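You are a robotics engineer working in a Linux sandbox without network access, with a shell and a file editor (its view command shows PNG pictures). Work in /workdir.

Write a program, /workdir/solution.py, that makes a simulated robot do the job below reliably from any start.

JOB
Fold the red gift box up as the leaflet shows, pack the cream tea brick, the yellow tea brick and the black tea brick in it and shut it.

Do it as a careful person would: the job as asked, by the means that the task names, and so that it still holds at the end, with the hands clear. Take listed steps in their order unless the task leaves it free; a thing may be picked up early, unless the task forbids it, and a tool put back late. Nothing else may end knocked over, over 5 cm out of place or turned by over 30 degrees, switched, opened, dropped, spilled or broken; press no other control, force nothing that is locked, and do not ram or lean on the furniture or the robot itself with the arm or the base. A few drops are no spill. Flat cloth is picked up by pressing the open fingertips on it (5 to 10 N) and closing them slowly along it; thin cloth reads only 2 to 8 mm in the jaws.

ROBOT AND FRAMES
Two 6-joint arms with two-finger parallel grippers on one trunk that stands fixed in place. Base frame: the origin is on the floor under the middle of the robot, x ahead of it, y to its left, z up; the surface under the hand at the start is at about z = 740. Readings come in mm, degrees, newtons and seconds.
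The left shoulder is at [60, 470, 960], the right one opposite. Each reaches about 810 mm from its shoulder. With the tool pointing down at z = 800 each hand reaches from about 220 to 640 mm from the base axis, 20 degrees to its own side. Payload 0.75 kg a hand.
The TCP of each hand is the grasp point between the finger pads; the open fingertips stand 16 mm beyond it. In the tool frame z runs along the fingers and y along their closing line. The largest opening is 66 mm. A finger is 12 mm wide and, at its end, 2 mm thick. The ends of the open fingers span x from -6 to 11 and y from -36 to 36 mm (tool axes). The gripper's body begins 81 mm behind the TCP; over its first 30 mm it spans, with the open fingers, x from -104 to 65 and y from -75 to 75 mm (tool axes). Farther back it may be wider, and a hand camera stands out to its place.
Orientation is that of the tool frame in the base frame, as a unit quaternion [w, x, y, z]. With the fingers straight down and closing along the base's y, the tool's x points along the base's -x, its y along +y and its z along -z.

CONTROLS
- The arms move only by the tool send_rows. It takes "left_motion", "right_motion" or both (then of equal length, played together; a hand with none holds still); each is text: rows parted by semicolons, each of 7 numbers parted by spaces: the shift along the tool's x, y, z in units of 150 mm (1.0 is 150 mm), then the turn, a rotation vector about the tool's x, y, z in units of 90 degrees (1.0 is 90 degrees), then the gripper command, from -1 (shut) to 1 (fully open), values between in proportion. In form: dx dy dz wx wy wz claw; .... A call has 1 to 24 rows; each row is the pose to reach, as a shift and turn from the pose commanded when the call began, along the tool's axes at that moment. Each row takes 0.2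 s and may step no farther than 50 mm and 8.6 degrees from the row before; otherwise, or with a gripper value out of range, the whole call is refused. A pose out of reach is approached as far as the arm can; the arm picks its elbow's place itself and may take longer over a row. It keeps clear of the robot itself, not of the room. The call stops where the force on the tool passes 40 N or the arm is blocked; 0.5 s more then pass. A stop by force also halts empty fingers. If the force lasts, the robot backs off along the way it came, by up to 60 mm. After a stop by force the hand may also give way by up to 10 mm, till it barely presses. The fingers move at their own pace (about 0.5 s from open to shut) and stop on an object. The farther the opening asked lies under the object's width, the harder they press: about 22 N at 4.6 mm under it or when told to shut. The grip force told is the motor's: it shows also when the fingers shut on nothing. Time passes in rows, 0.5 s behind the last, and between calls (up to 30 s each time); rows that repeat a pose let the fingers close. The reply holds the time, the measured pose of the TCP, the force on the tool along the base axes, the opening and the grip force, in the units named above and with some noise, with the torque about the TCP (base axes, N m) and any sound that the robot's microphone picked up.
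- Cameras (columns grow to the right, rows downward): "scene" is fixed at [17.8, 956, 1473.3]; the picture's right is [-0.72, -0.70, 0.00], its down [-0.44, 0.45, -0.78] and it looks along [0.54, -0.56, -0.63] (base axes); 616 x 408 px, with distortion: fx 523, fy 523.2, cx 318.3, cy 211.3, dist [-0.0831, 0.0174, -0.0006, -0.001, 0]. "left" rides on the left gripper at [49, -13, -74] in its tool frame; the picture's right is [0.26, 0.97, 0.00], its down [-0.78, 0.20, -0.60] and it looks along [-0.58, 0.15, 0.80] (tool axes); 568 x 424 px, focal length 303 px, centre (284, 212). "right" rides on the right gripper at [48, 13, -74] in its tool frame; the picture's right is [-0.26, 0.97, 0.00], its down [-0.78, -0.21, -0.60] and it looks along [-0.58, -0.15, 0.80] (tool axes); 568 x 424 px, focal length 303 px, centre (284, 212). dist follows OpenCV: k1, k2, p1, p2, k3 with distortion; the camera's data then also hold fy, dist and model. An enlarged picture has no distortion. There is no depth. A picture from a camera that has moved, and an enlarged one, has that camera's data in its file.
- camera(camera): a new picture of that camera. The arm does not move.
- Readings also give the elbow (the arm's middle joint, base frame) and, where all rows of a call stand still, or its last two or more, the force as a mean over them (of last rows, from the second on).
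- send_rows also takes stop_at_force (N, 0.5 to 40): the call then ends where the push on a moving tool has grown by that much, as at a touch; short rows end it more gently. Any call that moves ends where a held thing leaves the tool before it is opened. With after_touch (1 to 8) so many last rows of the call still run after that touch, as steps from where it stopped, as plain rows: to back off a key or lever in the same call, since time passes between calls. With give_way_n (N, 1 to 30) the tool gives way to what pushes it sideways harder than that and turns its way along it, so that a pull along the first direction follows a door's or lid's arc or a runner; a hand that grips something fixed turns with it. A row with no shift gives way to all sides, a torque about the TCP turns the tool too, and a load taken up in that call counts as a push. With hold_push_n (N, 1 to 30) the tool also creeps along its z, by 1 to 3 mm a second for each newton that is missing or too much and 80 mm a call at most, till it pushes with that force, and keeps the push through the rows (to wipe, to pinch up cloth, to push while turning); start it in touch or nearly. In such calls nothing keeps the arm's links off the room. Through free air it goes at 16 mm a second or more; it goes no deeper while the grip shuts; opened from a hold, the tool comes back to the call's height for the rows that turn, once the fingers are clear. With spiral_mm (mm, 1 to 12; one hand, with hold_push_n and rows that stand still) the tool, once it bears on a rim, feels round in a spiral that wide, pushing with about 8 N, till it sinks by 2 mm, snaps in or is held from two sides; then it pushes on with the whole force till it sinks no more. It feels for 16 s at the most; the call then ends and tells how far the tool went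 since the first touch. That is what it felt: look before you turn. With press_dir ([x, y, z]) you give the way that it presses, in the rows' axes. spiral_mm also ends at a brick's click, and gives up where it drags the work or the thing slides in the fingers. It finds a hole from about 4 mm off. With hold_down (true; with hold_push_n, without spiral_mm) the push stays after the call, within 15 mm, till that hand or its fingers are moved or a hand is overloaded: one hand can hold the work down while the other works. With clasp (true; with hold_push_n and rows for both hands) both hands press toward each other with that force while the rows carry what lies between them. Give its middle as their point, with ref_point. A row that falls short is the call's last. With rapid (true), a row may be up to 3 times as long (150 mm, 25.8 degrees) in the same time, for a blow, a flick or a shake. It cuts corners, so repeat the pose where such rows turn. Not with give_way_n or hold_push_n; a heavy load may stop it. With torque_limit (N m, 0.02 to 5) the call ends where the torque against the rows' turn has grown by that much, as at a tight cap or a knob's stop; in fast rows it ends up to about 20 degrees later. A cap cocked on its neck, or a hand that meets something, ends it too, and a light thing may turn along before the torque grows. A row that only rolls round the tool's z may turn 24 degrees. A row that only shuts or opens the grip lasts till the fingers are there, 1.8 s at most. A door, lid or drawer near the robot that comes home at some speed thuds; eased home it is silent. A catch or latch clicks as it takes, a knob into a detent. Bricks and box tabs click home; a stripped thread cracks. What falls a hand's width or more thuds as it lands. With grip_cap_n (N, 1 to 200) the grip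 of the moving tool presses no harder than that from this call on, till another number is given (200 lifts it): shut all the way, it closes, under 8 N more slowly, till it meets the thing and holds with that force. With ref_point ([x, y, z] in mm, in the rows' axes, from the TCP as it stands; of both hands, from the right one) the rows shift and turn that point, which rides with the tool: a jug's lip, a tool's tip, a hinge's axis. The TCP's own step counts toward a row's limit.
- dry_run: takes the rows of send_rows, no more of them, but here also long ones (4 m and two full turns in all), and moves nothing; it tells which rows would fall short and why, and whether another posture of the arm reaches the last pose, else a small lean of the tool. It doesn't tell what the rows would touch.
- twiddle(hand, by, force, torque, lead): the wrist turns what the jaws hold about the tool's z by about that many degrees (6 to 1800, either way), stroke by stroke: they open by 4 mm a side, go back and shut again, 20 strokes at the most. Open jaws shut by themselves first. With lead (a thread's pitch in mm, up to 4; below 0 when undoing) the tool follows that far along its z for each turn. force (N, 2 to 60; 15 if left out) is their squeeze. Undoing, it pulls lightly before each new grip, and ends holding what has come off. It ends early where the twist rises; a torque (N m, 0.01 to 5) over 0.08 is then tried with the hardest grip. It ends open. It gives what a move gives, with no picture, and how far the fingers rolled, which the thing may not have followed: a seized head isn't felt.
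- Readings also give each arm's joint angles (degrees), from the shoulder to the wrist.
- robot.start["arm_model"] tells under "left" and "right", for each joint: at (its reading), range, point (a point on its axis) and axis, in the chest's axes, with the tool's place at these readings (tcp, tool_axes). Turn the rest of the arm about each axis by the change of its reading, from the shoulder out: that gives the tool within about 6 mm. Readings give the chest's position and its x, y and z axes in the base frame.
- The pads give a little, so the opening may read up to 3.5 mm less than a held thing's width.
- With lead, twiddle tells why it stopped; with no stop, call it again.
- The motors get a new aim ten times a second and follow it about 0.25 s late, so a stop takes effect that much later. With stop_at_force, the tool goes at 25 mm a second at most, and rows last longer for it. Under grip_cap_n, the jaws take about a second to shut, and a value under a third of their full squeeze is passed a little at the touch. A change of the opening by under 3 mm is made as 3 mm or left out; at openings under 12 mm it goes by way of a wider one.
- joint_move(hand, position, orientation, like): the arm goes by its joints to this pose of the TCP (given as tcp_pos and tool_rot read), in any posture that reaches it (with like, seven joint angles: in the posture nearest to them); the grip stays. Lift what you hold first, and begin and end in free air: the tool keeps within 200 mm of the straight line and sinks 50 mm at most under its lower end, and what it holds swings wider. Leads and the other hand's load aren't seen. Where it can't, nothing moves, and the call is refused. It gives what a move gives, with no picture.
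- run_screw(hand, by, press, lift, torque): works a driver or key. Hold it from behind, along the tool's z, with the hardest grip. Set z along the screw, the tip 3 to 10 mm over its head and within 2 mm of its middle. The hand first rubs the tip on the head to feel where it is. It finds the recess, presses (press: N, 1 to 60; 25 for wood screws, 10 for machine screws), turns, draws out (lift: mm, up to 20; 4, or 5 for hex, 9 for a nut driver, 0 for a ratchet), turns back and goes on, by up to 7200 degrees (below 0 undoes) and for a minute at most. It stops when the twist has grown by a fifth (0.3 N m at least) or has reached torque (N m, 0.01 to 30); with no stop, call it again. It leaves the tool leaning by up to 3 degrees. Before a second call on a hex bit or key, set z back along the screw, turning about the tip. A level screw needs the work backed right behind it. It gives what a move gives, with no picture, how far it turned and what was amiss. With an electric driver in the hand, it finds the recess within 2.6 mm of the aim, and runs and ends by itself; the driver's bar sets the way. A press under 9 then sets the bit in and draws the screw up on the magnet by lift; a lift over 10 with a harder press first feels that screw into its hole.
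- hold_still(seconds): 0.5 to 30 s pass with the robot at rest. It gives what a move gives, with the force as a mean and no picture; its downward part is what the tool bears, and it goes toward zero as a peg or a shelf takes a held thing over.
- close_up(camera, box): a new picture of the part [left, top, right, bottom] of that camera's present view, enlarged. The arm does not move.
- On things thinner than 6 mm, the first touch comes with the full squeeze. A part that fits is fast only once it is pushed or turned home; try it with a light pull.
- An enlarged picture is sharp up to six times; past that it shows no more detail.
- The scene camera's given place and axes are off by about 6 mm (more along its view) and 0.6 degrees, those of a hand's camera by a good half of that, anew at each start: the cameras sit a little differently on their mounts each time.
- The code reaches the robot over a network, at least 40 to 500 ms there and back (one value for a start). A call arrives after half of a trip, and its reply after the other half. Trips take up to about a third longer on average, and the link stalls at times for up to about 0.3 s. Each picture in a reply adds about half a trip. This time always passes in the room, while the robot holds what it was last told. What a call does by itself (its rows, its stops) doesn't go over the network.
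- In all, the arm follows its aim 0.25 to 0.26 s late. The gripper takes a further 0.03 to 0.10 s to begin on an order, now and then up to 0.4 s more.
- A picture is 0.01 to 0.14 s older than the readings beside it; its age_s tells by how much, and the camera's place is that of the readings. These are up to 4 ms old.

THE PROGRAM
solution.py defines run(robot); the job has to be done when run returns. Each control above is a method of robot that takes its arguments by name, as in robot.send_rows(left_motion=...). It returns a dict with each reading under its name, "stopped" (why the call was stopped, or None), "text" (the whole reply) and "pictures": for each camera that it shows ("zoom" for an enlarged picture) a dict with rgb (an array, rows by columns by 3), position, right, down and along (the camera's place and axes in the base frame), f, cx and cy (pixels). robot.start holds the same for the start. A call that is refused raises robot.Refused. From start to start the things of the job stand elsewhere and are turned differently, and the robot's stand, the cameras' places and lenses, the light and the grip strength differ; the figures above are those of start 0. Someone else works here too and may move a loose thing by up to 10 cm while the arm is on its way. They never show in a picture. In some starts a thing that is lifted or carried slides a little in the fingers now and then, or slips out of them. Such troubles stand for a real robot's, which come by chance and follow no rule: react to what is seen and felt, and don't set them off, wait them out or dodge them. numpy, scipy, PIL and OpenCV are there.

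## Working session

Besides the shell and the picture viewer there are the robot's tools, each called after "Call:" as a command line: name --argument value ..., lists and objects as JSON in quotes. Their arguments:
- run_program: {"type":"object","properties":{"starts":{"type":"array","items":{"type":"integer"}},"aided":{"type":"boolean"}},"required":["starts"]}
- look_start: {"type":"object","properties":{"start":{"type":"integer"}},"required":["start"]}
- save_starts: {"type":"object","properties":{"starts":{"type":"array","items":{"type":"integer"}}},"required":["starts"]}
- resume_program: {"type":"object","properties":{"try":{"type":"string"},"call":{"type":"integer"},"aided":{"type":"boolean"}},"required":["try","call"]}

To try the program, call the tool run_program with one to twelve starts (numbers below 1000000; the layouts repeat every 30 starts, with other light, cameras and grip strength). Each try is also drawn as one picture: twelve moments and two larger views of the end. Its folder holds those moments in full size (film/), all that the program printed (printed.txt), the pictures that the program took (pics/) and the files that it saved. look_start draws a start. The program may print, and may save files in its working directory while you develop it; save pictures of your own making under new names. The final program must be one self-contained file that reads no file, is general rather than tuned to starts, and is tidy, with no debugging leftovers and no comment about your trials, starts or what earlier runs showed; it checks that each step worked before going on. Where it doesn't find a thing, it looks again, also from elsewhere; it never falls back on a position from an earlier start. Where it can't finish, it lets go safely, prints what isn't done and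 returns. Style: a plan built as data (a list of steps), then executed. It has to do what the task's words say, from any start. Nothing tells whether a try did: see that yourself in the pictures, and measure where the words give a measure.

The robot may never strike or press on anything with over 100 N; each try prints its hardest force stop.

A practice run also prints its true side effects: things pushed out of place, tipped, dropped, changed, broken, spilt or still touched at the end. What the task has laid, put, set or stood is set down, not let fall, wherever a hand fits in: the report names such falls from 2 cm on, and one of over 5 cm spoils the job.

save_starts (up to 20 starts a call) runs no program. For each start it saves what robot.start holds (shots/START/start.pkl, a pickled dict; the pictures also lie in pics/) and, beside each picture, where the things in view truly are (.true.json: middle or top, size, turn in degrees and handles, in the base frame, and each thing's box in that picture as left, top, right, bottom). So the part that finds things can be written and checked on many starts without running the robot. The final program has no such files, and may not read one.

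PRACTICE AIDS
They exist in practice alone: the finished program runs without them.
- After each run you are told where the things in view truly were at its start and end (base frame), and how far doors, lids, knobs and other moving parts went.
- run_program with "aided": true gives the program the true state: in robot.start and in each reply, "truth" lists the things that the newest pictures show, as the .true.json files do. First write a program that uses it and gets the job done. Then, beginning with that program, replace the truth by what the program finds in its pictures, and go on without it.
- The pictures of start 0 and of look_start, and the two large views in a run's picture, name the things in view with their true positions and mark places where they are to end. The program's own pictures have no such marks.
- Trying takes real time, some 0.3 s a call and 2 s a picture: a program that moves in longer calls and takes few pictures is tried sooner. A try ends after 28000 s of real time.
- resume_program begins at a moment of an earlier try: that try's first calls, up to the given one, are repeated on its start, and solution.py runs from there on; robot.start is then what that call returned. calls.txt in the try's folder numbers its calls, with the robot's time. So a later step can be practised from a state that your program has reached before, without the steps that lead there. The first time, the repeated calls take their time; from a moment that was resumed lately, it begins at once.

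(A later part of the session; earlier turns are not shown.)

```bash
cd /workdir && cat src/d_*.py src/e_*.py
```

```text
# ---------------------------------------------------------------- the box in pictures

def make_rim(spacing=4.0):
    """Points along the edges of both faces of each panel: place, direction, panel, and whether on a crease."""
    rows = []
    for index, panel in enumerate(PANELS.values()):
        for start, run, _, crease in panel.edges():
            count = int(np.linalg.norm(run) / spacing)
            rows += [(start + run * (k + 0.5) / count + z * UP, unit(run), index, crease) for k in range(count) for z in (0, CARD)]
    return [np.array(column) for column in zip(*rows)]


def make_solids(most=9):
    """The planes that bound each panel, and which of them look red; cut edges do not."""
    solids, red = [], []
    for panel in PANELS.values():
        walls = [(np.r_[normal, -normal @ start], crease) for start, _, normal, crease in panel.edges()
                 if ((panel.outline - start[:2]) @ normal[:2]).max() < 0.01]
        walls += [((0, 0, -1, 0), True)] + [((0, 0, 1, -CARD), True)] * (most - len(walls) - 1)
        solids.append([plane for plane, _ in walls])
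        red.append([is_red for _, is_red in walls])
    return np.array(solids, float), np.array(red)


RIM, RIM_ALONG, RIM_OWNER, RIM_CREASE = make_rim()
SOLIDS, SOLID_RED = make_solids()
Match = namedtuple("Match", "index normal target found broad offset")


def place_points(poses, points, owners):
    stack = np.array(list(poses.values()))[owners]
    return np.einsum("nij,nj->ni", stack[:, :3, :3], points) + stack[:, :3, 3]


def cast(poses, eye, rays):
    """For rays from the eye: after how many of their lengths they meet the box, which panel, and whether it is red."""
    depth, owner, red = np.full(len(rays), np.inf), np.full(len(rays), -1), np.zeros(len(rays), bool)
    for index, (planes, T) in enumerate(zip(SOLIDS, poses.values())):
        planes = planes @ inv(T)
        rate = planes[:, :3] @ rays.T + 1e-12
        reach = -(planes @ np.r_[eye, 1])[:, None] / rate
        entries = np.where(rate < 0, reach, -np.inf)
        enter = entries.max(0)
        hit = (enter > 0) & (enter < np.minimum(np.where(rate > 0, reach, np.inf).min(0), depth))
        depth[hit], owner[hit], red[hit] = enter[hit], index, SOLID_RED[index][entries[:, hit].argmax(0)]
    return depth, owner, red


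def red_borders(view, camera, angles):
    """The rim points at which a camera (in the box frame) should see red end.

    For each: its index, its pixel, the way out of the red and whether there is a broad strip on both sides of it.
    """
    poses, eye, back = panel_poses(angles), camera[:3, 3], inv(camera)
    placed = place_points(poses, RIM, RIM_OWNER)
    seen = apply(back, placed)
    index = np.flatnonzero((seen[:, 2] > 30) & view.shows(view.project(seen)))
    placed, seen, owner = placed[index], seen[index], RIM_OWNER[index]
    turns, sight = np.array(list(poses.values()))[owner, :3, :3], placed - eye
    along = np.einsum("nij,nj->ni", turns, RIM_ALONG[index])
    across = np.cross(along, sight)
    across *= 0.8 * seen[:, 2:] / view.f[0] / (np.linalg.norm(across, axis=1, keepdims=True) + 1e-9)
    depth, hit, red = (a.reshape(4, -1) for a in cast(poses, eye, np.vstack([sight + k * across for k in (1, -1, 4.5, -4.5)])))
    broad, depth, hit, red = (red[:2] == red[2:]).all(0), depth[:2], hit[:2], red[:2]
    far_face = np.sum(turns[:, :, 2] * sight, 1) * (RIM[index, 2] - MID) > 0
    keep = (red[0] != red[1]) & (hit == owner).any(0) & (depth.min(0) > 0.97)
    keep &= ~(far_face & ~RIM_CREASE[index] & (red & (hit == owner)).any(0))
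    pixels = view.project(seen)
    normal = (view.project(apply(back, placed + along)) - pixels)[:, ::-1] * [1, -1]
    outward = view.project(apply(back, placed + across * np.where(red[1], 1, -1)[:, None])) - pixels
    normal *= np.sign(np.sum(normal * outward, 1, keepdims=True)) / (np.linalg.norm(normal, axis=1, keepdims=True) + 1e-9)
    return index[keep], pixels[keep], normal[keep], broad[keep]


def match_rim(view, camera, angles, reach):
    """Finds the red's end within reach (pixels) of where it should be."""
    index, pixels, normal, broad = red_borders(view, camera, angles)
    if len(index) == 0:
        return Match(index, normal, pixels, broad, broad, np.zeros(0))
    steps = np.arange(-reach - 1.5, reach + 1.51, 0.5)
    line = pixels[:, None] + steps[:, None] * normal[:, None]
    redness, colour = view.sample(view.redness, line), view.sample(view.smooth, line)
    fall = (redness[:, :-6] - redness[:, 6:]) * (redness[:, :-6] > RED) * view.shows(line[:, 3:-3])
    slope = np.linalg.norm(colour[:, 2:-4] - colour[:, 4:-2], axis=2)
    steps, rows = steps[3:-3], np.arange(len(index))
    peak = (slope >= np.roll(slope, 1, 1)) & (slope > np.roll(slope, -1, 1)) & (fall > 0.1)
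    peak[:, [0, -1]] = False
    best = np.argmax(peak * fall * np.exp(-0.5 * (steps / reach) ** 2), 1)
    low, mid, high = (slope[rows, best + k] for k in (-1, 0, 1))
    offset = steps[best] + 0.25 * (low - high) / np.minimum(low - 2 * mid + high, -1e-6)
    return Match(index, normal, pixels + offset[:, None] * normal, peak[rows, best], broad, offset)


def search_box(view, camera, angles, near, radius, cell=5):
    """The two poses round a point of the table at which the box's outline covers the red of a picture best."""
    pixels, shown = view.chart(camera, shift(near), radius + 300, cell)
    votes = np.float32(np.where(view.sample(view.redness, pixels) > RED, 1, -1) * shown)
    eye, rings, found = camera[:3, 3] - near, outlines(angles), []
    for yaw in range(0, 360, 5):
        shape = np.zeros((600 // cell + 1,) * 2, np.uint8)
        for ring in rings:
            ring = apply(flat(0, 0, yaw), ring)
            shadow = eye + (ring - eye) * eye[2] / np.maximum(eye[2] - ring[:, 2:], 30)
            cv2.fillPoly(shape, [np.int32((shadow[:, :2] + 300) / cell * 16)], 1, shift=4)
        _, score, _, corner = cv2.minMaxLoc(cv2.matchTemplate(votes, np.float32(shape), cv2.TM_CCORR))
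        found.append((score, *(near[:2] + np.multiply(corner, cell) - radius), yaw))
    first = max(found)
    second = max(other for other in found if abs(wrap(other[3] - first[3])) > 40)
    return [flat(*best[1:], near[2]) for best in (first, second)]


# ---------------------------------------------------------------- the bricks in pictures

BRICK = np.array([44.0, 76.0, 18.0])
PRINT_FIT = 0.42
PRINT_STROKES = [(2.5, -10, -21, 10, -21), (2.5, -4.3, -23.5, -4.3, -18.5), (2.5, 4.3, -23.5, 4.3, -18.5),
                 (2.5, 0, -18.5, -10, -12), (2.5, 0, -18.5, 10, -12), (2.3, -7, -10.3, 7, -10.3), (2.5, 0, -14, 0, -3),
                 (2.3, -4.5, -7.3, -8.5, -3.8), (2.3, 4.5, -7.3, 8.5, -3.8)]


def make_print(fine=8, radius=44):
    """The ink on a brick's top (a frame, the sign for tea and two lines of words), `fine` pixels to the mm."""
    ink = np.zeros((2 * radius * fine + 1,) * 2, np.float32)

    def pixel(x, y):
        return round((x + radius) * fine), round((y + radius) * fine)

    cv2.rectangle(ink, pixel(-18.5, -34.5), pixel(18.5, 34.5), 1.0, fine)
    for width, *ends in PRINT_STROKES:
        cv2.line(ink, pixel(*ends[:2]), pixel(*ends[2:]), 1.0, round(width * fine))
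    cv2.rectangle(ink, pixel(-12, 7.5), pixel(12, 14), 0.42, -1)
    cv2.rectangle(ink, pixel(-8.3, 18), pixel(8.3, 24.5), 0.38, -1)
    face = cv2.rectangle(np.zeros_like(ink), pixel(-21, -37), pixel(21, 37), 1.0, -1)
    ink = cv2.GaussianBlur(ink, (0, 0), fine)
    return (ink - ink[face > 0].mean()) * face


PRINT = make_print()


def print_match(ink, yaw):
    """How well the print, turned by yaw, fits at each place of a map of ink (1 pixel to the mm)."""
    turn = spin(2, -yaw)[:2, :2] * 8
    pattern = cv2.warpAffine(PRINT, np.c_[turn, 8 * 44 - turn @ [44, 44]], (89, 89), flags=cv2.INTER_LINEAR | cv2.WARP_INVERSE_MAP)
    return cv2.matchTemplate(ink, pattern / np.linalg.norm(pattern), cv2.TM_CCORR)


def spot_bricks(view, camera, plane, radius):
    """The bricks that lie on a plane within a radius of its origin: for each colour, (fit, pose)."""
    pixels, shown = view.chart(camera, plane @ shift(BRICK[2] * UP), radius + 44, 1.0)
    colour = view.sample(view.smooth, pixels)
    light = cv2.GaussianBlur(np.log(colour[..., 1] + 12), (0, 0), 0.6)
    disc, found = cv2.getStructuringElement(cv2.MORPH_ELLIPSE, (9, 9)), {}
    for kind, names in ((cv2.MORPH_BLACKHAT, ("cream", "yellow")), (cv2.MORPH_TOPHAT, ("black", "black"))):
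        ink = np.sqrt(cv2.morphologyEx(light, kind, disc) + 0.02)
        ink = np.float32((ink - cv2.blur(ink, (41, 41))) * shown)
        energy = 56 * np.sqrt(cv2.blur(ink * ink, (57, 57))[44:-44, 44:-44] + 0.002)
        fits, yaws = np.full(energy.shape, -1.0), np.zeros(energy.shape)
        for yaw in range(0, 360, 5):
            fit = print_match(ink, yaw) / energy
            fits, yaws = np.maximum(fit, fits), np.where(fit > fits, yaw, yaws)
        for _ in range(4):
            _, fit, _, (x, y) = cv2.minMaxLoc(fits)
            cv2.circle(fits, (x, y), 35, -1.0, -1)
            patch = ink[y:y + 89, x:x + 89]
            yaw = max(yaws[y, x] + np.arange(-3, 4), key=lambda turn: print_match(patch, turn)[0, 0])
            red, _, blue = np.percentile(colour[y + 28:y + 61, x + 28:x + 61], 80, (0, 1))
            name = names[int(blue < 0.5 * red)]
            if fit > found.get(name, (PRINT_FIT,))[0]:
                found[name] = fit, plane @ flat(x - radius, y - radius, yaw)
    return found


# ---------------------------------------------------------------- the arms

HANDS = ("left", "right")
OTHER = {"left": "right", "right": "left"}
SIGN = {"left": -1, "right": 1}                 # along the box's U
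FULL_OPENING = 66.0
JOINTS = [0, 1, 3, 4, 5, 6]
UPPER_ARM, FOREARM, HAND = np.array([59.55, 0, 300.0]), 300.0, 199.7
TOOL_AT_ZERO = np.array([[0.0, 0, 1], [0, 1, 0], [-1, 0, 0]])
TIP = np.array([3.2, 0.0, 16.0])                # the middle between the fingertips, in the tool frame


def from_reading(position, quaternion):
    w, x, y, z = quaternion
    return pose(Rotation.from_quat([x, y, z, w]).as_matrix(), position)


def camera_mount(hand):
    side = 1 if hand == "left" else -1
    return pose(spin(2, -90 - 14.88 * side) @ spin(0, 36.6) @ spin(2, 180), (48.55, -12.9 * side, -74.8))


def finger_hull(side, opening):
    """The corners of one finger in the tool frame."""
    rings = [(16, -1.7, 8.1, 0, 2), (-39, -21, 19.5, 5, 26), (-56, -28, 27, 7, 27), (-81, -22, 22, 9, 30)]
    return np.array([(x, side * (opening / 2 + y), z) for z, x0, x1, y0, y1 in rings for x in (x0, x1) for y in (y0, y1)])


def block(xs, ys, zs):
    return np.array([(x, y, z) for x in xs for y in ys for z in zs], float)


HAND_BLOCKS = [block((-36, 36), (-75, 75), (-112, -81)), block((34, 65), (-28, 28), (-92, -62)),
               block((-135, -75), (-25, 25), (-150, -92)), block((-80, 30), (-32, 32), (-215, -110))]


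class Chain:
    """The six joints of one arm."""

    def __init__(self, hand, start):
        model = start["arm_model"][hand]
        self.mirror = -1 if hand == "left" else 1
        self.shoulder = np.add(start["chest position"], model["point"][1])
        self.range = np.array(model["range"])[JOINTS]

    def forward(self, q):
        """The tool's pose, and a point on each joint's axis with its direction."""
        m = self.mirror
        R1 = spin(2, m * q[0])
        R3 = R1 @ spin(1, q[1] + q[2] - 90)
        R4 = R3 @ spin(0, m * q[3])
        R5 = R4 @ spin(1, q[4])
        elbow = self.shoulder + R1 @ spin(1, q[1]) @ UPPER_ARM
        wrist = elbow + FOREARM * R3[:, 0]
        return (pose(R5 @ spin(0, m * q[5]) @ TOOL_AT_ZERO, wrist + HAND * R5[:, 0]),
                np.array([self.shoulder, self.shoulder, elbow, wrist, wrist, wrist]),
                np.array([m * UP, R1[:, 1], R1[:, 1], m * R3[:, 0], R4[:, 1], m * R5[:, 0]]))

    def inverse(self, T):
        """The joint angles for a pose, elbow up and wrist bent down, and their least distance from a limit."""
        m, upper = self.mirror, np.linalg.norm(UPPER_ARM)
        wrist = T[:3, 3] - HAND * T[:3, 2] - self.shoulder
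        far = np.linalg.norm(wrist)
        excess = max(far - upper - FOREARM, 0)
        bend = np.arccos(np.clip((far ** 2 - upper ** 2 - FOREARM ** 2) / (2 * upper * FOREARM), -1, 1))
        lean = np.arctan2(np.hypot(*wrist[:2]), wrist[2]) - np.arctan2(FOREARM * np.sin(bend), upper + FOREARM * np.cos(bend))
        crank = np.arctan2(UPPER_ARM[0], UPPER_ARM[2])
        q = np.degrees([m * np.arctan2(wrist[1], wrist[0]), lean - crank, bend + crank, 0, 0, 0])
        W = (spin(2, m * q[0]) @ spin(1, q[1] + q[2] - 90)).T @ T[:3, :3] @ TOOL_AT_ZERO.T
        q[3:] = np.degrees([m * np.arctan2(W[1, 0], -W[2, 0]), np.arccos(np.clip(W[0, 0], -1, 1)), m * np.arctan2(W[0, 1], W[0, 2])])
        room = min((q - self.range[:, 0]).min(), (self.range[:, 1] - q).min(), np.degrees(bend) - 10 - excess, q[4] - 8)
        return q, float(room)

    def load(self, q):
        """The torque (N m) of the arm's weight on each joint."""
        T, points, directions = self.forward(q)
        torque = np.zeros(6)
        for middle, weight, joints in (((points[1] + points[2]) / 2, 8.8, 2), ((points[2] + points[3]) / 2, 8.8, 4),
                                       ((points[3] + T[:3, 3]) / 2 - 12 * T[:3, 0], 9.8, 6)):
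            lever = middle - points[:joints]
            torque[:joints] += weight * (lever[:, 0] * directions[:joints, 1] - lever[:, 1] * directions[:joints, 0]) / 1000
        return torque

    def hulls(self, q, opening):
        """Convex parts that enclose the arm; the first two are the fingers."""
        T, points, directions = self.forward(q)
        parts = [apply(T, part) for part in [finger_hull(1, opening), finger_hull(-1, opening)] + HAND_BLOCKS]
        for a, b in ((points[1], points[2]), (points[2], points[3])):
            link = pose(axes(b - a, directions[1]), a)
            parts.append(apply(link, block((-45, 45), (-50, 50), (-40, np.linalg.norm(b - a) + 30))))
        return parts
```

```bash
cd /workdir && cat src/f_*.py src/g_*.py
```

```text
# ---------------------------------------------------------------- what is known

TABLE = 740.0


def carries(fold, name):
    return name is not None and (name == fold or carries(fold, PANELS[name].parent))


CARRIES = np.array([[carries(fold, name) for fold in FOLDS] for name in PANELS], float)


def turn_effect(point, axis):
    """What one degree about an axis does to all points, as a shift at the origin and a turn."""
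    turn = np.radians(axis)
    return np.r_[np.cross(point, turn), turn]


def pose_effects(T):
    return np.column_stack([np.r_[a, 0, 0, 0] for a in T[:3, :3].T] + [turn_effect(T[:3, 3], a) for a in T[:3, :3].T])


class Belief:
    """A Kalman filter over the errors of arms and cameras, the box's pose and its fold angles."""

    GIVING = [1, 2, 4]

    def __init__(self, chains):
        spreads = {"scene": [6, 6, 10, 0.6, 0.6, 0.6], "table": [3], "box": [0] * 6, "folds": [0] * len(FOLDS)}
        for hand in HANDS:
            spreads[hand + " joints"] = [2, 1, 1, 3, 3, 3]
            spreads[hand + " give"] = [0.04, 0.06, 0.2]
            spreads[hand + " mount"] = [2.5, 2.5, 3.5, 0.35, 0.35, 0.35]
        ends = np.cumsum([len(s) for s in spreads.values()])
        self.at = {name: np.arange(end - len(s), end) for (name, s), end in zip(spreads.items(), ends)}
        self.prior = np.concatenate(list(spreads.values()))
        self.chains = chains
        self.forget()

    def forget(self):
        self.x, self.P = np.zeros(len(self.prior)), np.diag(self.prior ** 2.0)
        self.x[self.at["table"]] = TABLE

    @property
    def state(self):
        return self.x.copy(), self.P.copy()

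    @state.setter
    def state(self, state):
        self.x, self.P = (part.copy() for part in state)

    @property
    def table(self):
        return float(self.x[self.at["table"]][0])

    @property
    def box(self):
        x, y, yaw, lift, roll, pitch = self.x[self.at["box"]]
        return flat(x, y, yaw, self.table + lift) @ pose(spin(0, roll) @ spin(1, pitch))

    @property
    def angles(self):
        return dict(zip(FOLDS, self.x[self.at["folds"]]))

    def loosen(self, part, spread):
        self.P[self.at[part], self.at[part]] += np.square(spread)

    def reset(self, index, value, spread):
        self.x[index] = value
        self.P[index, :] = self.P[:, index] = 0
        self.P[index, index] = np.square(spread)

    def set_box(self, T, mm, degrees):
        self.reset(self.at["box"], [T[0, 3], T[1, 3], yaw_of(T), 0, 0, 0], [mm, mm, degrees, 0.05, 0.02, 0.02])

    def set_fold(self, fold, angle, spread):
        self.reset(self.at["folds"][FOLDS.index(fold)], angle, spread)

    def joint_error(self, hand, q):
        error = self.x[self.at[hand + " joints"]].copy()
        error[self.GIVING] += self.x[self.at[hand + " give"]] * self.extra_load(hand, q)
        return error

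    def extra_load(self, hand, q):
        return self.chains[hand].load(q)[self.GIVING] - [9, 4, 0]

    def tool(self, hand, q):
        """Where the tool truly is when its joints read q."""
        return self.chains[hand].forward(q + self.joint_error(hand, q))[0]

    def camera(self, view):
        """The true pose of a picture's camera, and how each unknown moves it."""
        effects = np.zeros((6, len(self.x)))
        if view.name == "scene":
            T = view.read @ twist(self.x[self.at["scene"]])
            effects[:, self.at["scene"]] = pose_effects(T)
            return T, effects
        hand, chain = view.name, self.chains[view.name]
        q = chain.inverse(view.read @ inv(camera_mount(hand)))[0]
        tool, points, directions = chain.forward(q + self.joint_error(hand, q))
        T = tool @ camera_mount(hand) @ twist(self.x[self.at[hand + " mount"]])
        joints = np.column_stack([turn_effect(p, d) for p, d in zip(points, directions)])
        effects[:, self.at[hand + " joints"]] = joints
        effects[:, self.at[hand + " give"]] = joints[:, self.GIVING] * self.extra_load(hand, q)
        effects[:, self.at[hand + " mount"]] = pose_effects(T)
        return T, effects

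    @staticmethod
    def levers(view, camera, points, normal):
        """Pixels of points, and how far a shift and a turn of them moves each along its normal in the picture."""
        seen = apply(inv(camera), points)
        pull = normal * view.f / seen[:, 2:]
        pull = np.c_[pull, -np.sum(pull * seen[:, :2], 1) / seen[:, 2]] @ camera[:3, :3].T
        return view.project(seen), np.c_[pull, np.cross(points, pull)]

    def rim_misses(self, view, wobble, match):
        """How far (pixels) matched rim points lie off their targets, and the slopes of that."""
        index, normal, target = match[:3]
        points, owners = RIM[index], RIM_OWNER[index]
        camera, effects = self.camera(view)
        camera, box, poses = camera @ twist(wobble), self.box, panel_poses(self.angles)
        pixels, levers = self.levers(view, camera, apply(box, place_points(poses, points, owners)), normal)
        effects = -effects
        effects[2, self.at["table"]] = 1
        effects[:, self.at["box"]] = pose_effects(flat(*box[:2, 3], 0, box[2, 3]))[:, [0, 1, 5, 2, 3, 4]]
        effects[:, self.at["box"][4:]] = pose_effects(box)[:, 3:5]
        creases = [(box @ poses[fold], PANELS[fold]) for fold in FOLDS]
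        effects[:, self.at["folds"]] = np.column_stack([turn_effect(apply(T, p.pivot), T[:3, :3] @ p.axis) for T, p in creases])
        slopes = levers @ effects
        slopes[:, self.at["folds"]] *= CARRIES[owners]
        return np.sum((pixels - target) * normal, 1), slopes, -levers @ pose_effects(camera)

    def see_box(self, views, reaches):
        """Takes in pictures of the box; returns how many rim points are where the model puts them, and out of how many."""
        n, mean = len(self.x), self.x.copy()
        wobble = np.tile([0.4, 0.4, 0.4, 0.08, 0.08, 0.08], len(views))
        prior = linalg.block_diag(self.P, np.diag(wobble ** 2))
        values, vectors = np.linalg.eigh(prior)
        root = vectors * np.sqrt(np.maximum(values, 0))
        z, matches = np.zeros(len(prior)), []
        for reach in reaches:
            for turn in range(3):
                change = root @ z
                self.x, wobbles = mean + change[:n], change[n:].reshape(-1, 6)
                if turn == 0:
                    matches = [match_rim(view, inv(self.box) @ self.camera(view)[0] @ twist(w), self.angles, reach)
                               for view, w in zip(views, wobbles)]
                H, g, misses = np.eye(len(z)), z.copy(), []
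                for k, view in enumerate(views):
                    miss, slopes, own = self.rim_misses(view, wobbles[k], matches[k])
                    J = slopes @ root[:n] + own @ root[n + 6 * k:n + 6 * k + 6]
                    width = np.clip(np.linalg.norm(J, axis=1), 0.8, max(reach / 4, 0.8))
                    weight = matches[k].found / (1 + (miss / width) ** 2) ** 2 / (1.5 * width) ** 2
                    H += J.T @ (weight[:, None] * J)
                    g += J.T @ (weight * miss)
                    misses.append(miss)
                z = z - np.linalg.solve(H, g)
        self.x = mean + (root @ z)[:n]
        self.P = root[:n] @ np.linalg.solve(H, root[:n].T)
        met = np.concatenate([(match.found & (np.abs(miss) < 1.5))[match.broad] for match, miss in zip(matches, misses)])
        return met.sum(), len(met)

    def update(self, miss, slopes, noise):
        gain = np.linalg.solve(slopes @ self.P @ slopes.T + np.diag(np.square(noise)), slopes @ self.P).T
        self.x = self.x - gain @ miss
        self.P = self.P - gain @ slopes @ self.P

    def see_fingers(self, view):
        """Finds how the camera sits on its mount from the outline of the open fingers."""
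        index = self.at[view.name + " mount"]
        edges = [((-1.68, 33, 15.9), (-0.349, 0.094, -1), np.arange(3, 45, 2.0)), ((-1.68, 33, 15.9), (1, 0, 0), np.arange(2, 9.0)),
                 ((8.14, 35, 15.9), (0.206, 0.419, -1), np.arange(3, 36, 1.5))]
        rows = np.array([np.array([np.add(a, np.multiply(s, d)), d, (2, 42, -5)]) * [1, side, 1]
                         for side in (1, -1) for a, d, steps in edges for s in steps])
        points, along, core = rows[:, 0], rows[:, 1], rows[:, 2]
        mean, P, brightness = self.x.copy(), self.P.copy(), view.smooth.max(2)
        for reach in (22, 22, 12, 6, 3, 3):
            camera = camera_mount(view.name) @ twist(self.x[index])
            pixels, ahead, middle = (view.project(apply(inv(camera), p)) for p in (points, points + along, core))
            normal = (ahead - pixels)[:, ::-1] * [1, -1]
            normal *= np.sign(np.sum((pixels - middle) * normal, 1, keepdims=True)) / np.linalg.norm(normal, axis=1, keepdims=True)
            steps = np.arange(-reach - 0.5, reach + 0.51, 0.25)
            profile = view.sample(brightness, pixels[:, None] + steps[:, None] * normal[:, None])
            rise = profile[:, 4:] - profile[:, :-4]
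            miss = -steps[2:-2][np.argmax(rise / (profile[:, :-4] + 30) ** 0.3, 1)]
            slopes = np.zeros((len(miss), len(mean)))
            slopes[:, index] = -self.levers(view, camera, points, normal)[1] @ pose_effects(camera)
            noise = np.maximum(reach / 3, 1.5) * (1 + (4 * miss / reach) ** 2) + 100 * (rise.max(1) < 4)
            before = miss + slopes @ (mean - self.x)
            self.x, self.P = mean.copy(), P.copy()
            self.update(before, slopes, noise)
        return float(np.mean(np.abs(miss) < 1))


# ---------------------------------------------------------------- moving

SAG = np.array([0, 0.16, 0.06, 0.6, 0.1, 2.0])              # degrees for each N m of the arm's weight
SOFTNESS = np.array([0.15, 0.2, 0.14, 0.5, 0.2, 2.0])       # degrees for each N m from outside
STICTION = np.array([0.14, 0.45, 0.14, 0.14, 0.22, 0.16])   # degrees by which a joint trails without load
STICTION_LOAD = np.array([0, 0.075, 0.06, 0, 0, 0])
NO_PUSH = np.zeros(3)
NO_CAP = 200

# A true pose of the tool, the opening there (None leaves it) and the force that the fingertips exert.
Way = namedtuple("Way", "pose opening push", defaults=(None, NO_PUSH))


def placed(T, ways):
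    return [Way(T @ way.pose, way.opening, T[:3, :3] @ way.push) for way in ways]


def limited(force, most):
    return force * min(1.0, most / (np.linalg.norm(force) + 1e-9))


def pieces(A, B, mm, degrees):
    step = untwist(inv(A) @ B)
    return int(max(np.linalg.norm(step[:3]) / mm, np.linalg.norm(step[3:]) / degrees)) + 1


class Arm:
    """Turns wanted true poses into aims that allow for the arm's errors, sag and friction."""

    def __init__(self, hand, chain, belief, start):
        self.hand, self.chain, self.belief = hand, chain, belief
        self.note(start)
        self.sent, self.opening = self.q.copy(), FULL_OPENING
        self.aim = None                         # the pose that the robot holds as its command
        self.trend = np.zeros(6)                # which way each joint last moved
        self.pressing = 0.0                     # the force with which it holds the box down

    def note(self, reply):
        hand = self.hand
        self.q = self.chain.inverse(from_reading(reply[hand + "_tcp_pos"], reply[hand + "_tool_rot"]))[0]
        self.joints = list(reply[hand + "_joint angles"])
        self.width = reply[hand + "_gripper_width"]

    @property
    def tool(self):
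        return self.belief.tool(self.hand, self.q)

    @property
    def tip(self):
        return apply(self.tool, TIP)

    @property
    def goal(self):
        return self.belief.tool(self.hand, self.sent)

    def hulls(self):
        return self.chain.hulls(self.q + self.belief.joint_error(self.hand, self.q), self.width)

    def room(self, T):
        """By how many degrees the joints stay inside their ranges at this pose."""
        q, room = self.chain.inverse(T)
        reading = q - self.belief.joint_error(self.hand, q)
        return min(room, self.chain.inverse(self.chain.forward(reading)[0])[1])

    def reading_for(self, T):
        q, room = self.chain.inverse(T)
        if room < -6:
            raise Trouble(f"the {self.hand} hand does not reach {np.round(T[:3, 3])}")
        return q - self.belief.joint_error(self.hand, q)

    def levers(self, q):
        T, points, directions = self.chain.forward(q)
        return np.cross(directions, apply(T, TIP) - points) / 1000

    def stiffness(self):
        """The force (N) that each mm of lag of the fingertips stands for."""
        J = self.levers(self.q)
        return np.linalg.inv(1000 * J.T @ (np.radians(SOFTNESS)[:, None] * J) + 0.1 * np.eye(3))

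    def aim_for(self, q, push):
        """The pose to ask for next so that the joints come to this reading and push with this force."""
        load = self.chain.load(q)
        self.trend, self.sent = np.clip(self.trend + (q - self.sent) / 0.06, -1, 1), q
        friction = self.trend * (STICTION + STICTION_LOAD * np.abs(load))
        return self.chain.forward(q - SAG * load + friction + SOFTNESS * (self.levers(q) @ push))[0]

    def track(self, ways, speed):
        """Rows (reading, opening, push) through these ways, at most `speed` mm apart."""
        start, was, rows = self.goal, self.opening, []
        for way in ways:
            opening = was if way.opening is None else min(way.opening, FULL_OPENING)
            count = pieces(start, way.pose, speed, speed / 3)
            rows += [(self.reading_for(blend(start, way.pose, s)), was + s * (opening - was), way.push)
                     for s in np.arange(1, count + 1) / count]
            start, was = way.pose, opening
        return rows

    def words(self, rows):
        """The text for rows of (aim, opening), which then count as sent."""
        numbers = [np.r_[untwist(inv(self.aim) @ aim) / ([150] * 3 + [90] * 3), 2 * opening / FULL_OPENING - 1]
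                   for aim, opening in rows]
        self.aim, self.opening = rows[-1]
        return "; ".join(" ".join(f"{value:.6f}" for value in row) for row in numbers)


class Rig:
    """The robot and what is known about it, the box and the bricks."""

    def __init__(self, robot):
        self.robot = robot
        chains = {hand: Chain(hand, robot.start) for hand in HANDS}
        self.belief = Belief(chains)
        self.arms = {hand: Arm(hand, chains[hand], self.belief, robot.start) for hand in HANDS}
        self.adrift = set(HANDS)                # hands whose command is only known roughly
        self.bricks = {}                        # the pose of each colour's brick as last seen
        self.clicks = 0
        for arm in self.arms.values():
            arm.aim = arm.chain.forward(arm.q)[0]

    def note(self, reply):
        for arm in self.arms.values():
            arm.note(reply)
        self.clicks += sum(line.count("click") for line in reply["text"].splitlines() if line.startswith("heard"))

    def anchor(self, hand):
        """Rows count from the robot's command, which a stop changes; a move by the joints sets it anew."""
        arm = self.arms[hand]
        arm.sent, arm.trend = arm.q.copy(), np.zeros(6)
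        aim = arm.aim_for(arm.sent, NO_PUSH)
        x, y, z, w = Rotation.from_matrix(aim[:3, :3]).as_quat().tolist()
        try:
            reply = self.robot.joint_move(hand=hand, position=aim[:3, 3].tolist(), orientation=[w, x, y, z], like=arm.joints)
            self.note(reply)
            done = not reply["stopped"]
        except self.robot.Refused:
            done = False
        arm.aim = aim if done else arm.chain.forward(arm.q)[0]
        self.adrift = self.adrift - {hand} if done else self.adrift | {hand}

    def play(self, tracks, cap=None):
        """Plays the rows of one or both hands together. A stop for something leaving the fingers does not end them."""
        count = max(len(track) for track in tracks.values())
        tracks = {hand: track + track[-1:] * (count - len(track)) for hand, track in tracks.items()}
        rows, last = [], {hand: self.arms[hand].aim for hand in tracks}
        for k in range(count):
            now = {hand: self.arms[hand].aim_for(track[k][0], track[k][2]) for hand, track in tracks.items()}
            parts = max(pieces(last[hand], now[hand], 48, 8) for hand in tracks)
            rows += [(k, {hand: blend(last[hand], now[hand], (j + 1) / parts) for hand in tracks}) for j in range(parts)]
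            last = now
        for first in range(0, len(rows), 20):
            batch = rows[first:first + 20]
            motions = {hand + "_motion": self.arms[hand].words([(aims[hand], track[k][1]) for k, aims in batch])
                       for hand, track in tracks.items()}
            reply = self.robot.send_rows(**motions, **({} if cap is None else {"grip_cap_n": cap}))
            self.note(reply)
            if reply["stopped"] or "out of reach" in reply["text"]:
                for hand in tracks:
                    self.anchor(hand)
                slip = re.search(r"stopped in row (\d+).*left the tool", reply["text"])
                if not slip:
                    raise Trouble(reply["stopped"] or "a hand fell short of its pose")
                k = batch[min(int(slip[1]), len(batch) - 1)][0]
                return self.play({hand: track[k:] for hand, track in tracks.items()})

    def go(self, hand, ways, speed=12.0, cap=None):
        """Moves a hand through ways of the base frame; a hand that holds the box down leans against its push."""
        tracks, holder = {hand: self.arms[hand].track(ways, speed)}, self.arms[OTHER[hand]]
        if holder.pressing and cap is None:
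            tracks[holder.hand] = [(holder.sent, holder.opening, limited(-0.6 * push * [1, 1, 0], 0.35 * holder.pressing)
                                    - holder.pressing * UP) for _, _, push in tracks[hand]]
        self.play(tracks, cap)

    def work(self, hand, ways, **how):
        """The same for ways of the box frame."""
        self.go(hand, placed(self.belief.box, ways), **how)

    def swing(self, hand, goal, opening=None):
        """Goes by the joints to a pose, never lower than the lower end of the way."""
        if hand in self.adrift:
            self.anchor(hand)
        arm = self.arms[hand]
        start, end, rows = arm.sent, arm.reading_for(goal), []
        level = min(apply(arm.goal, TIP)[2], apply(goal, TIP)[2])
        count = int(np.max(np.abs(end - start) / [4.5, 4.5, 4.5, 7, 7, 7.5])) + 2
        for s in np.arange(1, count + 1) / count:
            q = start + (end - start) * (2 * s + 1 - np.cos(np.pi * s)) / 4
            T = self.belief.tool(hand, q)
            raised = shift(max(level - apply(T, TIP)[2], 0) * UP) @ T
            if raised[2, 3] > T[2, 3] + 1 and arm.room(raised) > 0:
                q = arm.reading_for(raised)
            rows.append((q, arm.opening if opening is None else opening, NO_PUSH))
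        self.play({hand: rows})
```

```bash
cd /workdir && cat src/h_*.py src/i_*.py
```

```text
# ---------------------------------------------------------------- looking

STAND = block((-100, 180), (-600, 600), (800, 840))         # the plate that the arms stand on
WIDE, USUAL, CLOSE = (60, 45, 30, 20, 14, 9, 6, 4, 3), (28, 20, 14, 9, 6, 4, 3), (6, 4, 3)
ENOUGH = 20
SEARCH_SPOTS = [(400, -110), (520, -60), (400, -250), (330, 20), (560, -200), (480, 100), (260, -160)]
CALIBRATION = [(340, 25, 0, 0), (280, 25, 0, 70), (260, 45, 40, 0), (280, 25, 0, -70), (260, 45, -40, 0)]


def viewpoint(arm, target, far, tilt, veer=0.0, roll=0.0):
    """A pose from which the hand's camera sees a target from afar, looking outward from its shoulder."""
    out = bearing(target - arm.chain.shoulder)
    for more in range(12):
        way = out + veer * (1 - more / 11)
        R = rot(heading(way + 90), -min(tilt + 4 * more, 60)) @ axes(-UP, heading(way + 90))
        eye = target - (far + 12 * more) * R[:, 2]
        R = R @ spin(2, roll) @ spin(1, 23)
        T = pose(R, eye - R @ camera_mount(arm.hand)[:3, 3])
        if arm.room(T) > 5:
            return T
    raise Trouble(f"the {arm.hand} hand cannot look at {np.round(target)}")


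def stow(rig, hand):
    """Takes a hand out of the other's way."""
    rig.swing(hand, pose(axes(-UP, V), (340, -SIGN[hand] * 420, TABLE + 270)), FULL_OPENING)


def take(rig, name):
    """A picture in which the arms, their stand and the bricks are marked as hiding what is behind them."""
    view = View(name, rig.robot.camera(camera=name)["pictures"][name])
    hulls = [part for hand, arm in rig.arms.items() for part in arm.hulls()[:2 if hand == name else None]]
    view.hide(rig.belief.camera(view)[0], hulls + [STAND])
    return view


def take_of_box(rig, name):
    view = take(rig, name)
    view.hide(rig.belief.camera(view)[0], [apply(T, block((-23, 23), (-39, 39), (0, 19))) for T in rig.bricks.values()], 2)
    return view


def fit_box(belief, views, reaches):
    """Takes in pictures of the box if they agree with the model; returns by how many rim points they speak for it."""
    before = belief.state
    met, tried = belief.see_box(views, reaches)
    vote = met - 1.5 * (tried - met)
    if vote < ENOUGH:
        belief.state = before
    return vote


def seek_box(belief, views, near, radius):
    """Looks for the box anywhere round a point of the table."""
    before, fits = belief.state, []
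    guesses = [T for view in views for T in search_box(view, belief.camera(view)[0], belief.angles, near, radius)]
    for guess in guesses:
        belief.set_box(guess, 12, 5)
        fits.append((fit_box(belief, views, USUAL), belief.state))
        belief.state = before
    vote, state = max(fits, key=lambda fit: fit[0])
    if vote > 3 * ENOUGH:
        belief.state = state
    return vote > 3 * ENOUGH


def find_box(rig):
    """Looks with the fixed camera, then with the arms out of its way, then with the hands' cameras."""
    belief, middle = rig.belief, np.array([420, 150, rig.belief.table])
    if seek_box(belief, [take_of_box(rig, "scene")], middle, 300):
        return
    for hand in HANDS:
        stow(rig, hand)
    if seek_box(belief, [take_of_box(rig, "scene")], middle, 300):
        return
    for hand, y in (("left", 220), ("left", 60), ("right", 0), ("left", 350)):
        spot = np.array([430, y, belief.table])
        rig.swing(hand, viewpoint(rig.arms[hand], spot, 380, 25))
        found = seek_box(belief, [take_of_box(rig, hand)], spot, 200)
        stow(rig, hand)
        if found:
            return
    raise Trouble("the red box is nowhere in sight")


def calibrate(rig, reaches=USUAL):
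    """Each hand in turn looks at the blank in several postures, which shows the errors of its joints."""
    belief = rig.belief
    for hand in HANDS:
        stow(rig, hand)
    for hand in HANDS:
        good = 0
        for view in CALIBRATION:
            rig.swing(hand, viewpoint(rig.arms[hand], apply(belief.box, MIDDLE), *view))
            good += fit_box(belief, [take_of_box(rig, hand)], reaches) >= ENOUGH
        stow(rig, hand)
        if good < len(CALIBRATION) - 1:
            raise Trouble(f"the pictures of the {hand} hand do not agree")


def get_bearings(rig):
    """From no knowledge: finds how the cameras sit, where the blank lies and how the arms err."""
    rig.belief.forget()
    for hand in HANDS:
        rig.belief.see_fingers(View(hand, rig.robot.start["pictures"][hand]))
    find_box(rig)
    calibrate(rig, WIDE)


def look(rig, hand):
    """A last look from close by, which takes out what is left of the arm's error there."""
    rig.belief.loosen(hand + " joints", 0.1)
    rig.belief.loosen("box", [1, 1, 0.4, 0, 0, 0])
    if fit_box(rig.belief, [take_of_box(rig, hand)], USUAL[1:]) < -ENOUGH:
        raise Trouble("the box is not as it was last seen")


def agreement(belief, views, angles):
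    """How well the box with these fold angles explains the pictures."""
    score = 0.0
    for view in views:
        match = match_rim(view, inv(belief.box) @ belief.camera(view)[0], angles, 3)
        score += np.sum(match.found * np.exp(-0.2 * match.offset ** 2) - 0.4)
    return score


def bent(angles, fold):
    """Whether a panel has left the table."""
    return abs(angles[fold]) > 2 or angles.get(PANELS[fold].parent, 0) > 15


def survey(rig, folds=()):
    """Both hands step back and look at the box; these folds are sought over their whole range."""
    belief = rig.belief
    for attempt in range(2):
        for hand in HANDS:
            rig.swing(hand, viewpoint(rig.arms[hand], apply(belief.box, MIDDLE + 20 * UP), 420, 40), FULL_OPENING)
            belief.loosen(hand + " joints", 0.05)
        views = [take_of_box(rig, hand) for hand in HANDS]
        belief.loosen("box", [6, 6, 2, 0, 0, 0])
        belief.loosen("folds", [3 if bent(belief.angles, fold) else 0.05 for fold in FOLDS])
        before = belief.state
        if fit_box(belief, views, USUAL) > 3 * ENOUGH or seek_box(belief, views, belief.box[:3, 3], 160):
            break
        if attempt:
            raise Trouble("the box does not look as it should")
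        find_box(rig)
    angles, box = belief.angles, belief.box
    for fold in folds:
        angles[fold] = max([angles[fold], *range(0, 125, 3)],
                           key=lambda angle: agreement(belief, views, {**angles, fold: angle}) + 6 * (angle == angles[fold]))
    if any(abs(angles[fold] - belief.angles[fold]) > 6 for fold in folds):
        belief.state = before
        belief.set_box(box, 2, 1)
        for fold in folds:
            belief.set_fold(fold, angles[fold], 3)
        belief.see_box(views, CLOSE)


def spot(rig, plane, radius):
    """The bricks that the right hand's camera sees on a plane."""
    view = take(rig, "right")
    found = spot_bricks(view, rig.belief.camera(view)[0], plane, radius)
    return {colour: T for colour, (_, T) in found.items()}


def find_brick(rig, colour):
    """Where a brick lies; if that is not known, the right hand looks over the table from place to place."""
    for x, y in SEARCH_SPOTS:
        if colour in rig.bricks:
            break
        middle = np.array([x, y, rig.belief.table])
        stow(rig, "left")
        rig.swing("right", viewpoint(rig.arms["right"], middle, 320, 18), FULL_OPENING)
        rig.bricks = {**spot(rig, shift(middle), 230), **rig.bricks}
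    if colour not in rig.bricks:
        raise Trouble(f"the {colour} brick is nowhere in sight")
    return rig.bricks[colour]


# ---------------------------------------------------------------- handling the box

HALF_TURN = about(TIP, UP, 180)
HAND_CORNERS = np.vstack(HAND_BLOCKS)
KEEP_OUT = np.array([[(-900, -900, 0), (900, 900, TABLE)], [(-900, -900, 0), (180, 900, TABLE + 95)],
                     [(600, -900, 0), (900, -175, TABLE + 150)], [(600, 240, 0), (900, 900, TABLE + 265)]])
HUB = np.array([423.0, 30.0, 0.0])              # the blank's middle goes here to be turned

# Where closed fingertips press the box down; the hand leans toward a heading and is rolled about its axis.
Hold = namedtuple("Hold", "spot toward lean roll force")


def leaning(toward, lean, roll=0.0):
    """Axes of a hand that leans toward a heading; with no roll its fingers close along that heading."""
    return rot(heading(toward + 90), lean) @ axes(-UP, heading(toward + roll))


def tip_at(R, point, opening=0.0):
    """The pose with the fingertip on the tool's +y side at a point."""
    return pose(R, point - R @ (TIP + opening / 2 * V))


def straddle(toward, lean, point, opening, push=NO_PUSH):
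    """A leaning hand with its lower fingertip at a point."""
    return Way(tip_at(leaning(toward, lean), point, opening), opening, np.array(push, float))


def on_panel(name, angles, point):
    """Where a point of the flat blank comes to lie, kept off the table, and the way that its panel folds there."""
    T = panel_poses(angles)[name]
    return np.maximum(apply(T, point), [-np.inf, -np.inf, 1.5]), T[:3, 2]


def moved(way, by):
    return way._replace(pose=shift(by) @ way.pose)


def grounded(way):
    """The same way with a light push down, so that a fingertip at the table slides on it."""
    return way._replace(push=-3 * UP)


def backed(way, by):
    return Way(way.pose @ shift(-by * UP), way.opening)


def space(T):
    """How far the hand's body keeps from the table, the robot's stand and the table's far corners."""
    corners = apply(T, HAND_CORNERS)[:, None]
    return np.maximum(KEEP_OUT[:, 0] - corners, corners - KEEP_OUT[:, 1]).max(2).min()


def handy(rig, hand, ways):
    """These ways of the box frame or the same with the tool half turned, whichever suits the joints and the room."""
    arm = rig.arms[hand]

    def ease(option):
        poses = [rig.belief.box @ way.pose for way in option]
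        rolls = [arm.chain.inverse(T)[0][5] for T in poses]
        return min(20, *map(arm.room, poses), *map(space, poses)) - np.abs(rolls).max() / 20 - 50 * (np.ptp(rolls) > 270)

    return max((ways, [way._replace(pose=way.pose @ HALF_TURN) for way in ways]), key=ease)


def raised(rig, hand, T):
    """A pose lifted clear of the box, leaning toward the shoulder where the arm needs that."""
    arm = rig.arms[hand]
    level = rig.belief.table + max(np.vstack(outlines(rig.belief.angles))[:, 2].max() + 55, 100)
    T = shift(max(level - apply(T, TIP)[2], 0) * UP) @ T
    for _ in range(10):
        if arm.room(T) > 3:
            break
        T = about(apply(T, TIP), np.cross(UP, arm.chain.shoulder - T[:3, 3]), 2) @ T
    return T


def rise(rig, hand):
    arm = rig.arms[hand]
    T = raised(rig, hand, arm.goal)
    if T[2, 3] > arm.goal[2, 3] + 2:
        rig.go(hand, [Way(T)], speed=25)


def travel(rig, hand, way):
    """Up, over the box and down to a way of the base frame."""
    rise(rig, hand)
    rig.swing(hand, raised(rig, hand, way.pose), way.opening)
    rig.go(hand, [Way(way.pose)], speed=18)


def approach(rig, hand, way):
    """Goes to a way of the box frame that is just short of the work, and looks."""
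    travel(rig, hand, placed(rig.belief.box, [way])[0])
    look(rig, hand)


def withdraw(rig, hand, by=40):
    """Backs off along the fingers."""
    rig.arms[hand].pressing = 0.0
    rig.go(hand, [backed(Way(rig.arms[hand].goal), by)], speed=16)


def hold(rig, hand, how):
    """Presses the box to the table."""
    way = Way(tip_at(leaning(how.toward, how.lean, how.roll), how.spot), 0)
    approach(rig, hand, moved(way, 14 * UP))
    rig.work(hand, [way._replace(push=-share * how.force * UP) for share in (0.5, 1)])
    rig.arms[hand].pressing = how.force


def pinch(rig, hand, way, widths, cap=NO_CAP):
    """Shuts the fingers at a way of the box frame and checks what they hold."""
    rig.work(hand, [way._replace(opening=0)] * 2, cap=cap)
    check_grip(rig, hand, widths)


def check_grip(rig, hand, widths):
    if not widths[0] < rig.arms[hand].width < widths[1]:
        raise Trouble(f"the {hand} hand does not hold what it should (opening {rig.arms[hand].width:.0f} mm)")


def release(rig, hand, opening):
    rig.go(hand, [Way(rig.arms[hand].goal, opening)] * 2, cap=NO_CAP)
    withdraw(rig, hand)


def follow(rig, hand, ways, chunk=3, within=3.0, tries=2, extra=NO_PUSH):
    """Follows ways of the box frame against a load: what the fingertips lag behind is added to the push."""
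    arm, ways = rig.arms[hand], placed(rig.belief.box, ways)
    for first in range(0, len(ways), chunk):
        part = ways[first:first + chunk]
        for _ in range(tries):
            pushed = [way._replace(push=limited(way.push + extra, 22)) for way in part]
            rig.go(hand, pushed)
            lag = apply(part[-1].pose, TIP) - arm.tip
            extra = pushed[-1].push - part[-1].push + 0.7 * arm.stiffness() @ lag
            if np.linalg.norm(lag) < within:
                break
            part = part[-1:]
    return extra


WALL_WIDTHS, EAR_WIDTHS = (0.6, 9), (35, 42.5)


def edge_grip(angles, name, v):
    """Fingers over the top edge of a raised side or ear."""
    s = np.sign(PANELS[name].pivot[0])
    return panel_poses(angles)[name] @ tip_at(axes(-s * U, UP), np.array([s * 127.2, v, MID]))


def pinch_edge(rig, hand, grip):
    approach(rig, hand, Way(shift(34 * UP) @ grip, 26))
    rig.work(hand, [Way(grip)])
    pinch(rig, hand, Way(grip), WALL_WIDTHS)


def ear_grip(side, lean):
    """Fingertips on the table at both edges of a flat back ear."""
    return tip_at(leaning(90, lean, 90), np.array([SIGN[side] * 124, 78, 5 * abs(np.sin(np.radians(lean)))]))


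def pinch_ear(rig, hand, grip):
    """The inner fingertip slides over the back wall till it drops into the slit beside the ear."""
    tip = apply(grip, TIP)
    tilted = Way(shift(2.3 * UP) @ about(tip, np.sign(tip[0]) * V, 1.7) @ grip, 53, -5 * UP)
    approach(rig, hand, Way(shift(22 * UP) @ grip, 53))
    rig.work(hand, [Way(shift(6 * UP) @ tilted.pose)])
    rig.work(hand, [tilted] * 2 + [tilted._replace(opening=39.5)] * 4 + [Way(grip, 39.5, -5 * UP)] * 2, cap=18)
    pinch(rig, hand, Way(grip, 0, -4 * UP), EAR_WIDTHS, cap=18)


def box_path(start, goal):
    """Poses in small steps from start to goal; a large turn is made on the hub."""
    turn, ends = wrap(yaw_of(goal) - yaw_of(start)), [apply(T, MIDDLE) for T in (start, goal)]
    hub = HUB + ends[0][2] * UP
    stations = [(ends[0], 0)] + [(hub, 0), (hub, turn)] * (abs(turn) > 20) + [(ends[1], turn)]
    path = [start]
    for (a, yaw_a), (b, yaw_b) in zip(stations, stations[1:]):
        count = int(max(np.linalg.norm(b - a) / 12, abs(yaw_b - yaw_a) / 4)) + 1
        path += [pose(spin(2, yaw_of(start) + yaw_a + s * (yaw_b - yaw_a)), a + s * (b - a)) @ shift(-MIDDLE)
                 for s in np.arange(1, count + 1) / count]
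    return path


def handles(angles):
    """Grips to move the box by, the upright ones first: a side's wall once it stands, else its flat back ear."""
    for lean in (0, 12, -12, 22, -22) if angles["back"] < 15 else (0, -12, -22):
        for side in HANDS:
            stands = angles[side + " side"] > 60
            wall = edge_grip(angles, side + " side", 0)
            grip = about(apply(wall, TIP), -U, lean) @ wall if stands else ear_grip(side, lean)
            if stands or angles[side + " side"] < 20:
                yield from ((stands, T) for T in (grip, grip @ HALF_TURN))


def range_of(arm, path, grip):
    """Through how many poses of the box's path an arm can keep this grip."""
    roll = None
    for k, box in enumerate(path):
        T = box @ grip
        was, roll = roll, arm.chain.inverse(T)[0][5]
        if arm.room(T) < 4 or T[0, 3] < 280 or space(T) < 15 or was is not None and abs(roll - was) > 90:
            return k
    return len(path)


def is_at(box, place, mm=15, degrees=5):
    return np.linalg.norm(apply(box, MIDDLE)[:2] - apply(place, MIDDLE)[:2]) < mm and abs(wrap(yaw_of(box) - yaw_of(place))) < degrees


def bring(rig, place):
    """Slides and turns the box to a place, in as many pulls as the arms' reach calls for."""
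    belief = rig.belief
    for _ in range(8):
        if is_at(belief.box, place):
            return
        goal = shift(belief.table * UP) @ place
        path = box_path(belief.box, goal)
        count, hand, stands, grip = max(((range_of(arm, path, grip), hand, stands, grip) for stands, grip in handles(belief.angles)
                                         for hand, arm in rig.arms.items()), key=lambda option: option[0])
        if count < min(4, len(path)):
            draw_near(rig, apply(belief.box, MID * UP), HUB)
        else:
            stow(rig, OTHER[hand])
            (pinch_edge if stands else pinch_ear)(rig, hand, grip)
            path = [belief.box] + path[1:count]
            rig.go(hand, [Way(shift(2 * UP) @ box @ grip) for box in path] + [Way(path[-1] @ grip)], speed=16)
            belief.set_box(path[-1], 3, 2)
            release(rig, hand, rig.arms[hand].width + 16)
            rise(rig, hand)
        survey(rig)
    raise Trouble("the box does not come to its place")


def draw_near(rig, point, toward):
    """Drags a thing that no grip reaches toward a place, with the closed fingertips pressed on a point of its top."""
    hand = min(HANDS, key=lambda name: np.linalg.norm(point - rig.arms[name].chain.shoulder))
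    arm, by = rig.arms[hand], limited((toward - point) * [1, 1, 0], 130)

    def ease(T):
        poses = [shift(step) @ T for step in (0 * UP, 20 * UP, by)]
        return min(6, *map(arm.room, poses)) + min(20, *map(space, poses)) / 8 - T[2, 2] - abs(arm.chain.inverse(T)[0][5]) / 180

    T = max((tip_at(leaning(bearing(arm.chain.shoulder - point), lean, roll), point)
             for lean in range(20, 51, 6) for roll in range(0, 360, 30)), key=ease)
    stow(rig, OTHER[hand])
    travel(rig, hand, Way(shift(12 * UP) @ T, 0))
    rig.go(hand, [Way(T, 0, -8 * UP), Way(T, 0, -15 * UP), Way(shift(by) @ T, 0, -15 * UP + 6 * unit(by))])
    withdraw(rig, hand)
    rise(rig, hand)
```

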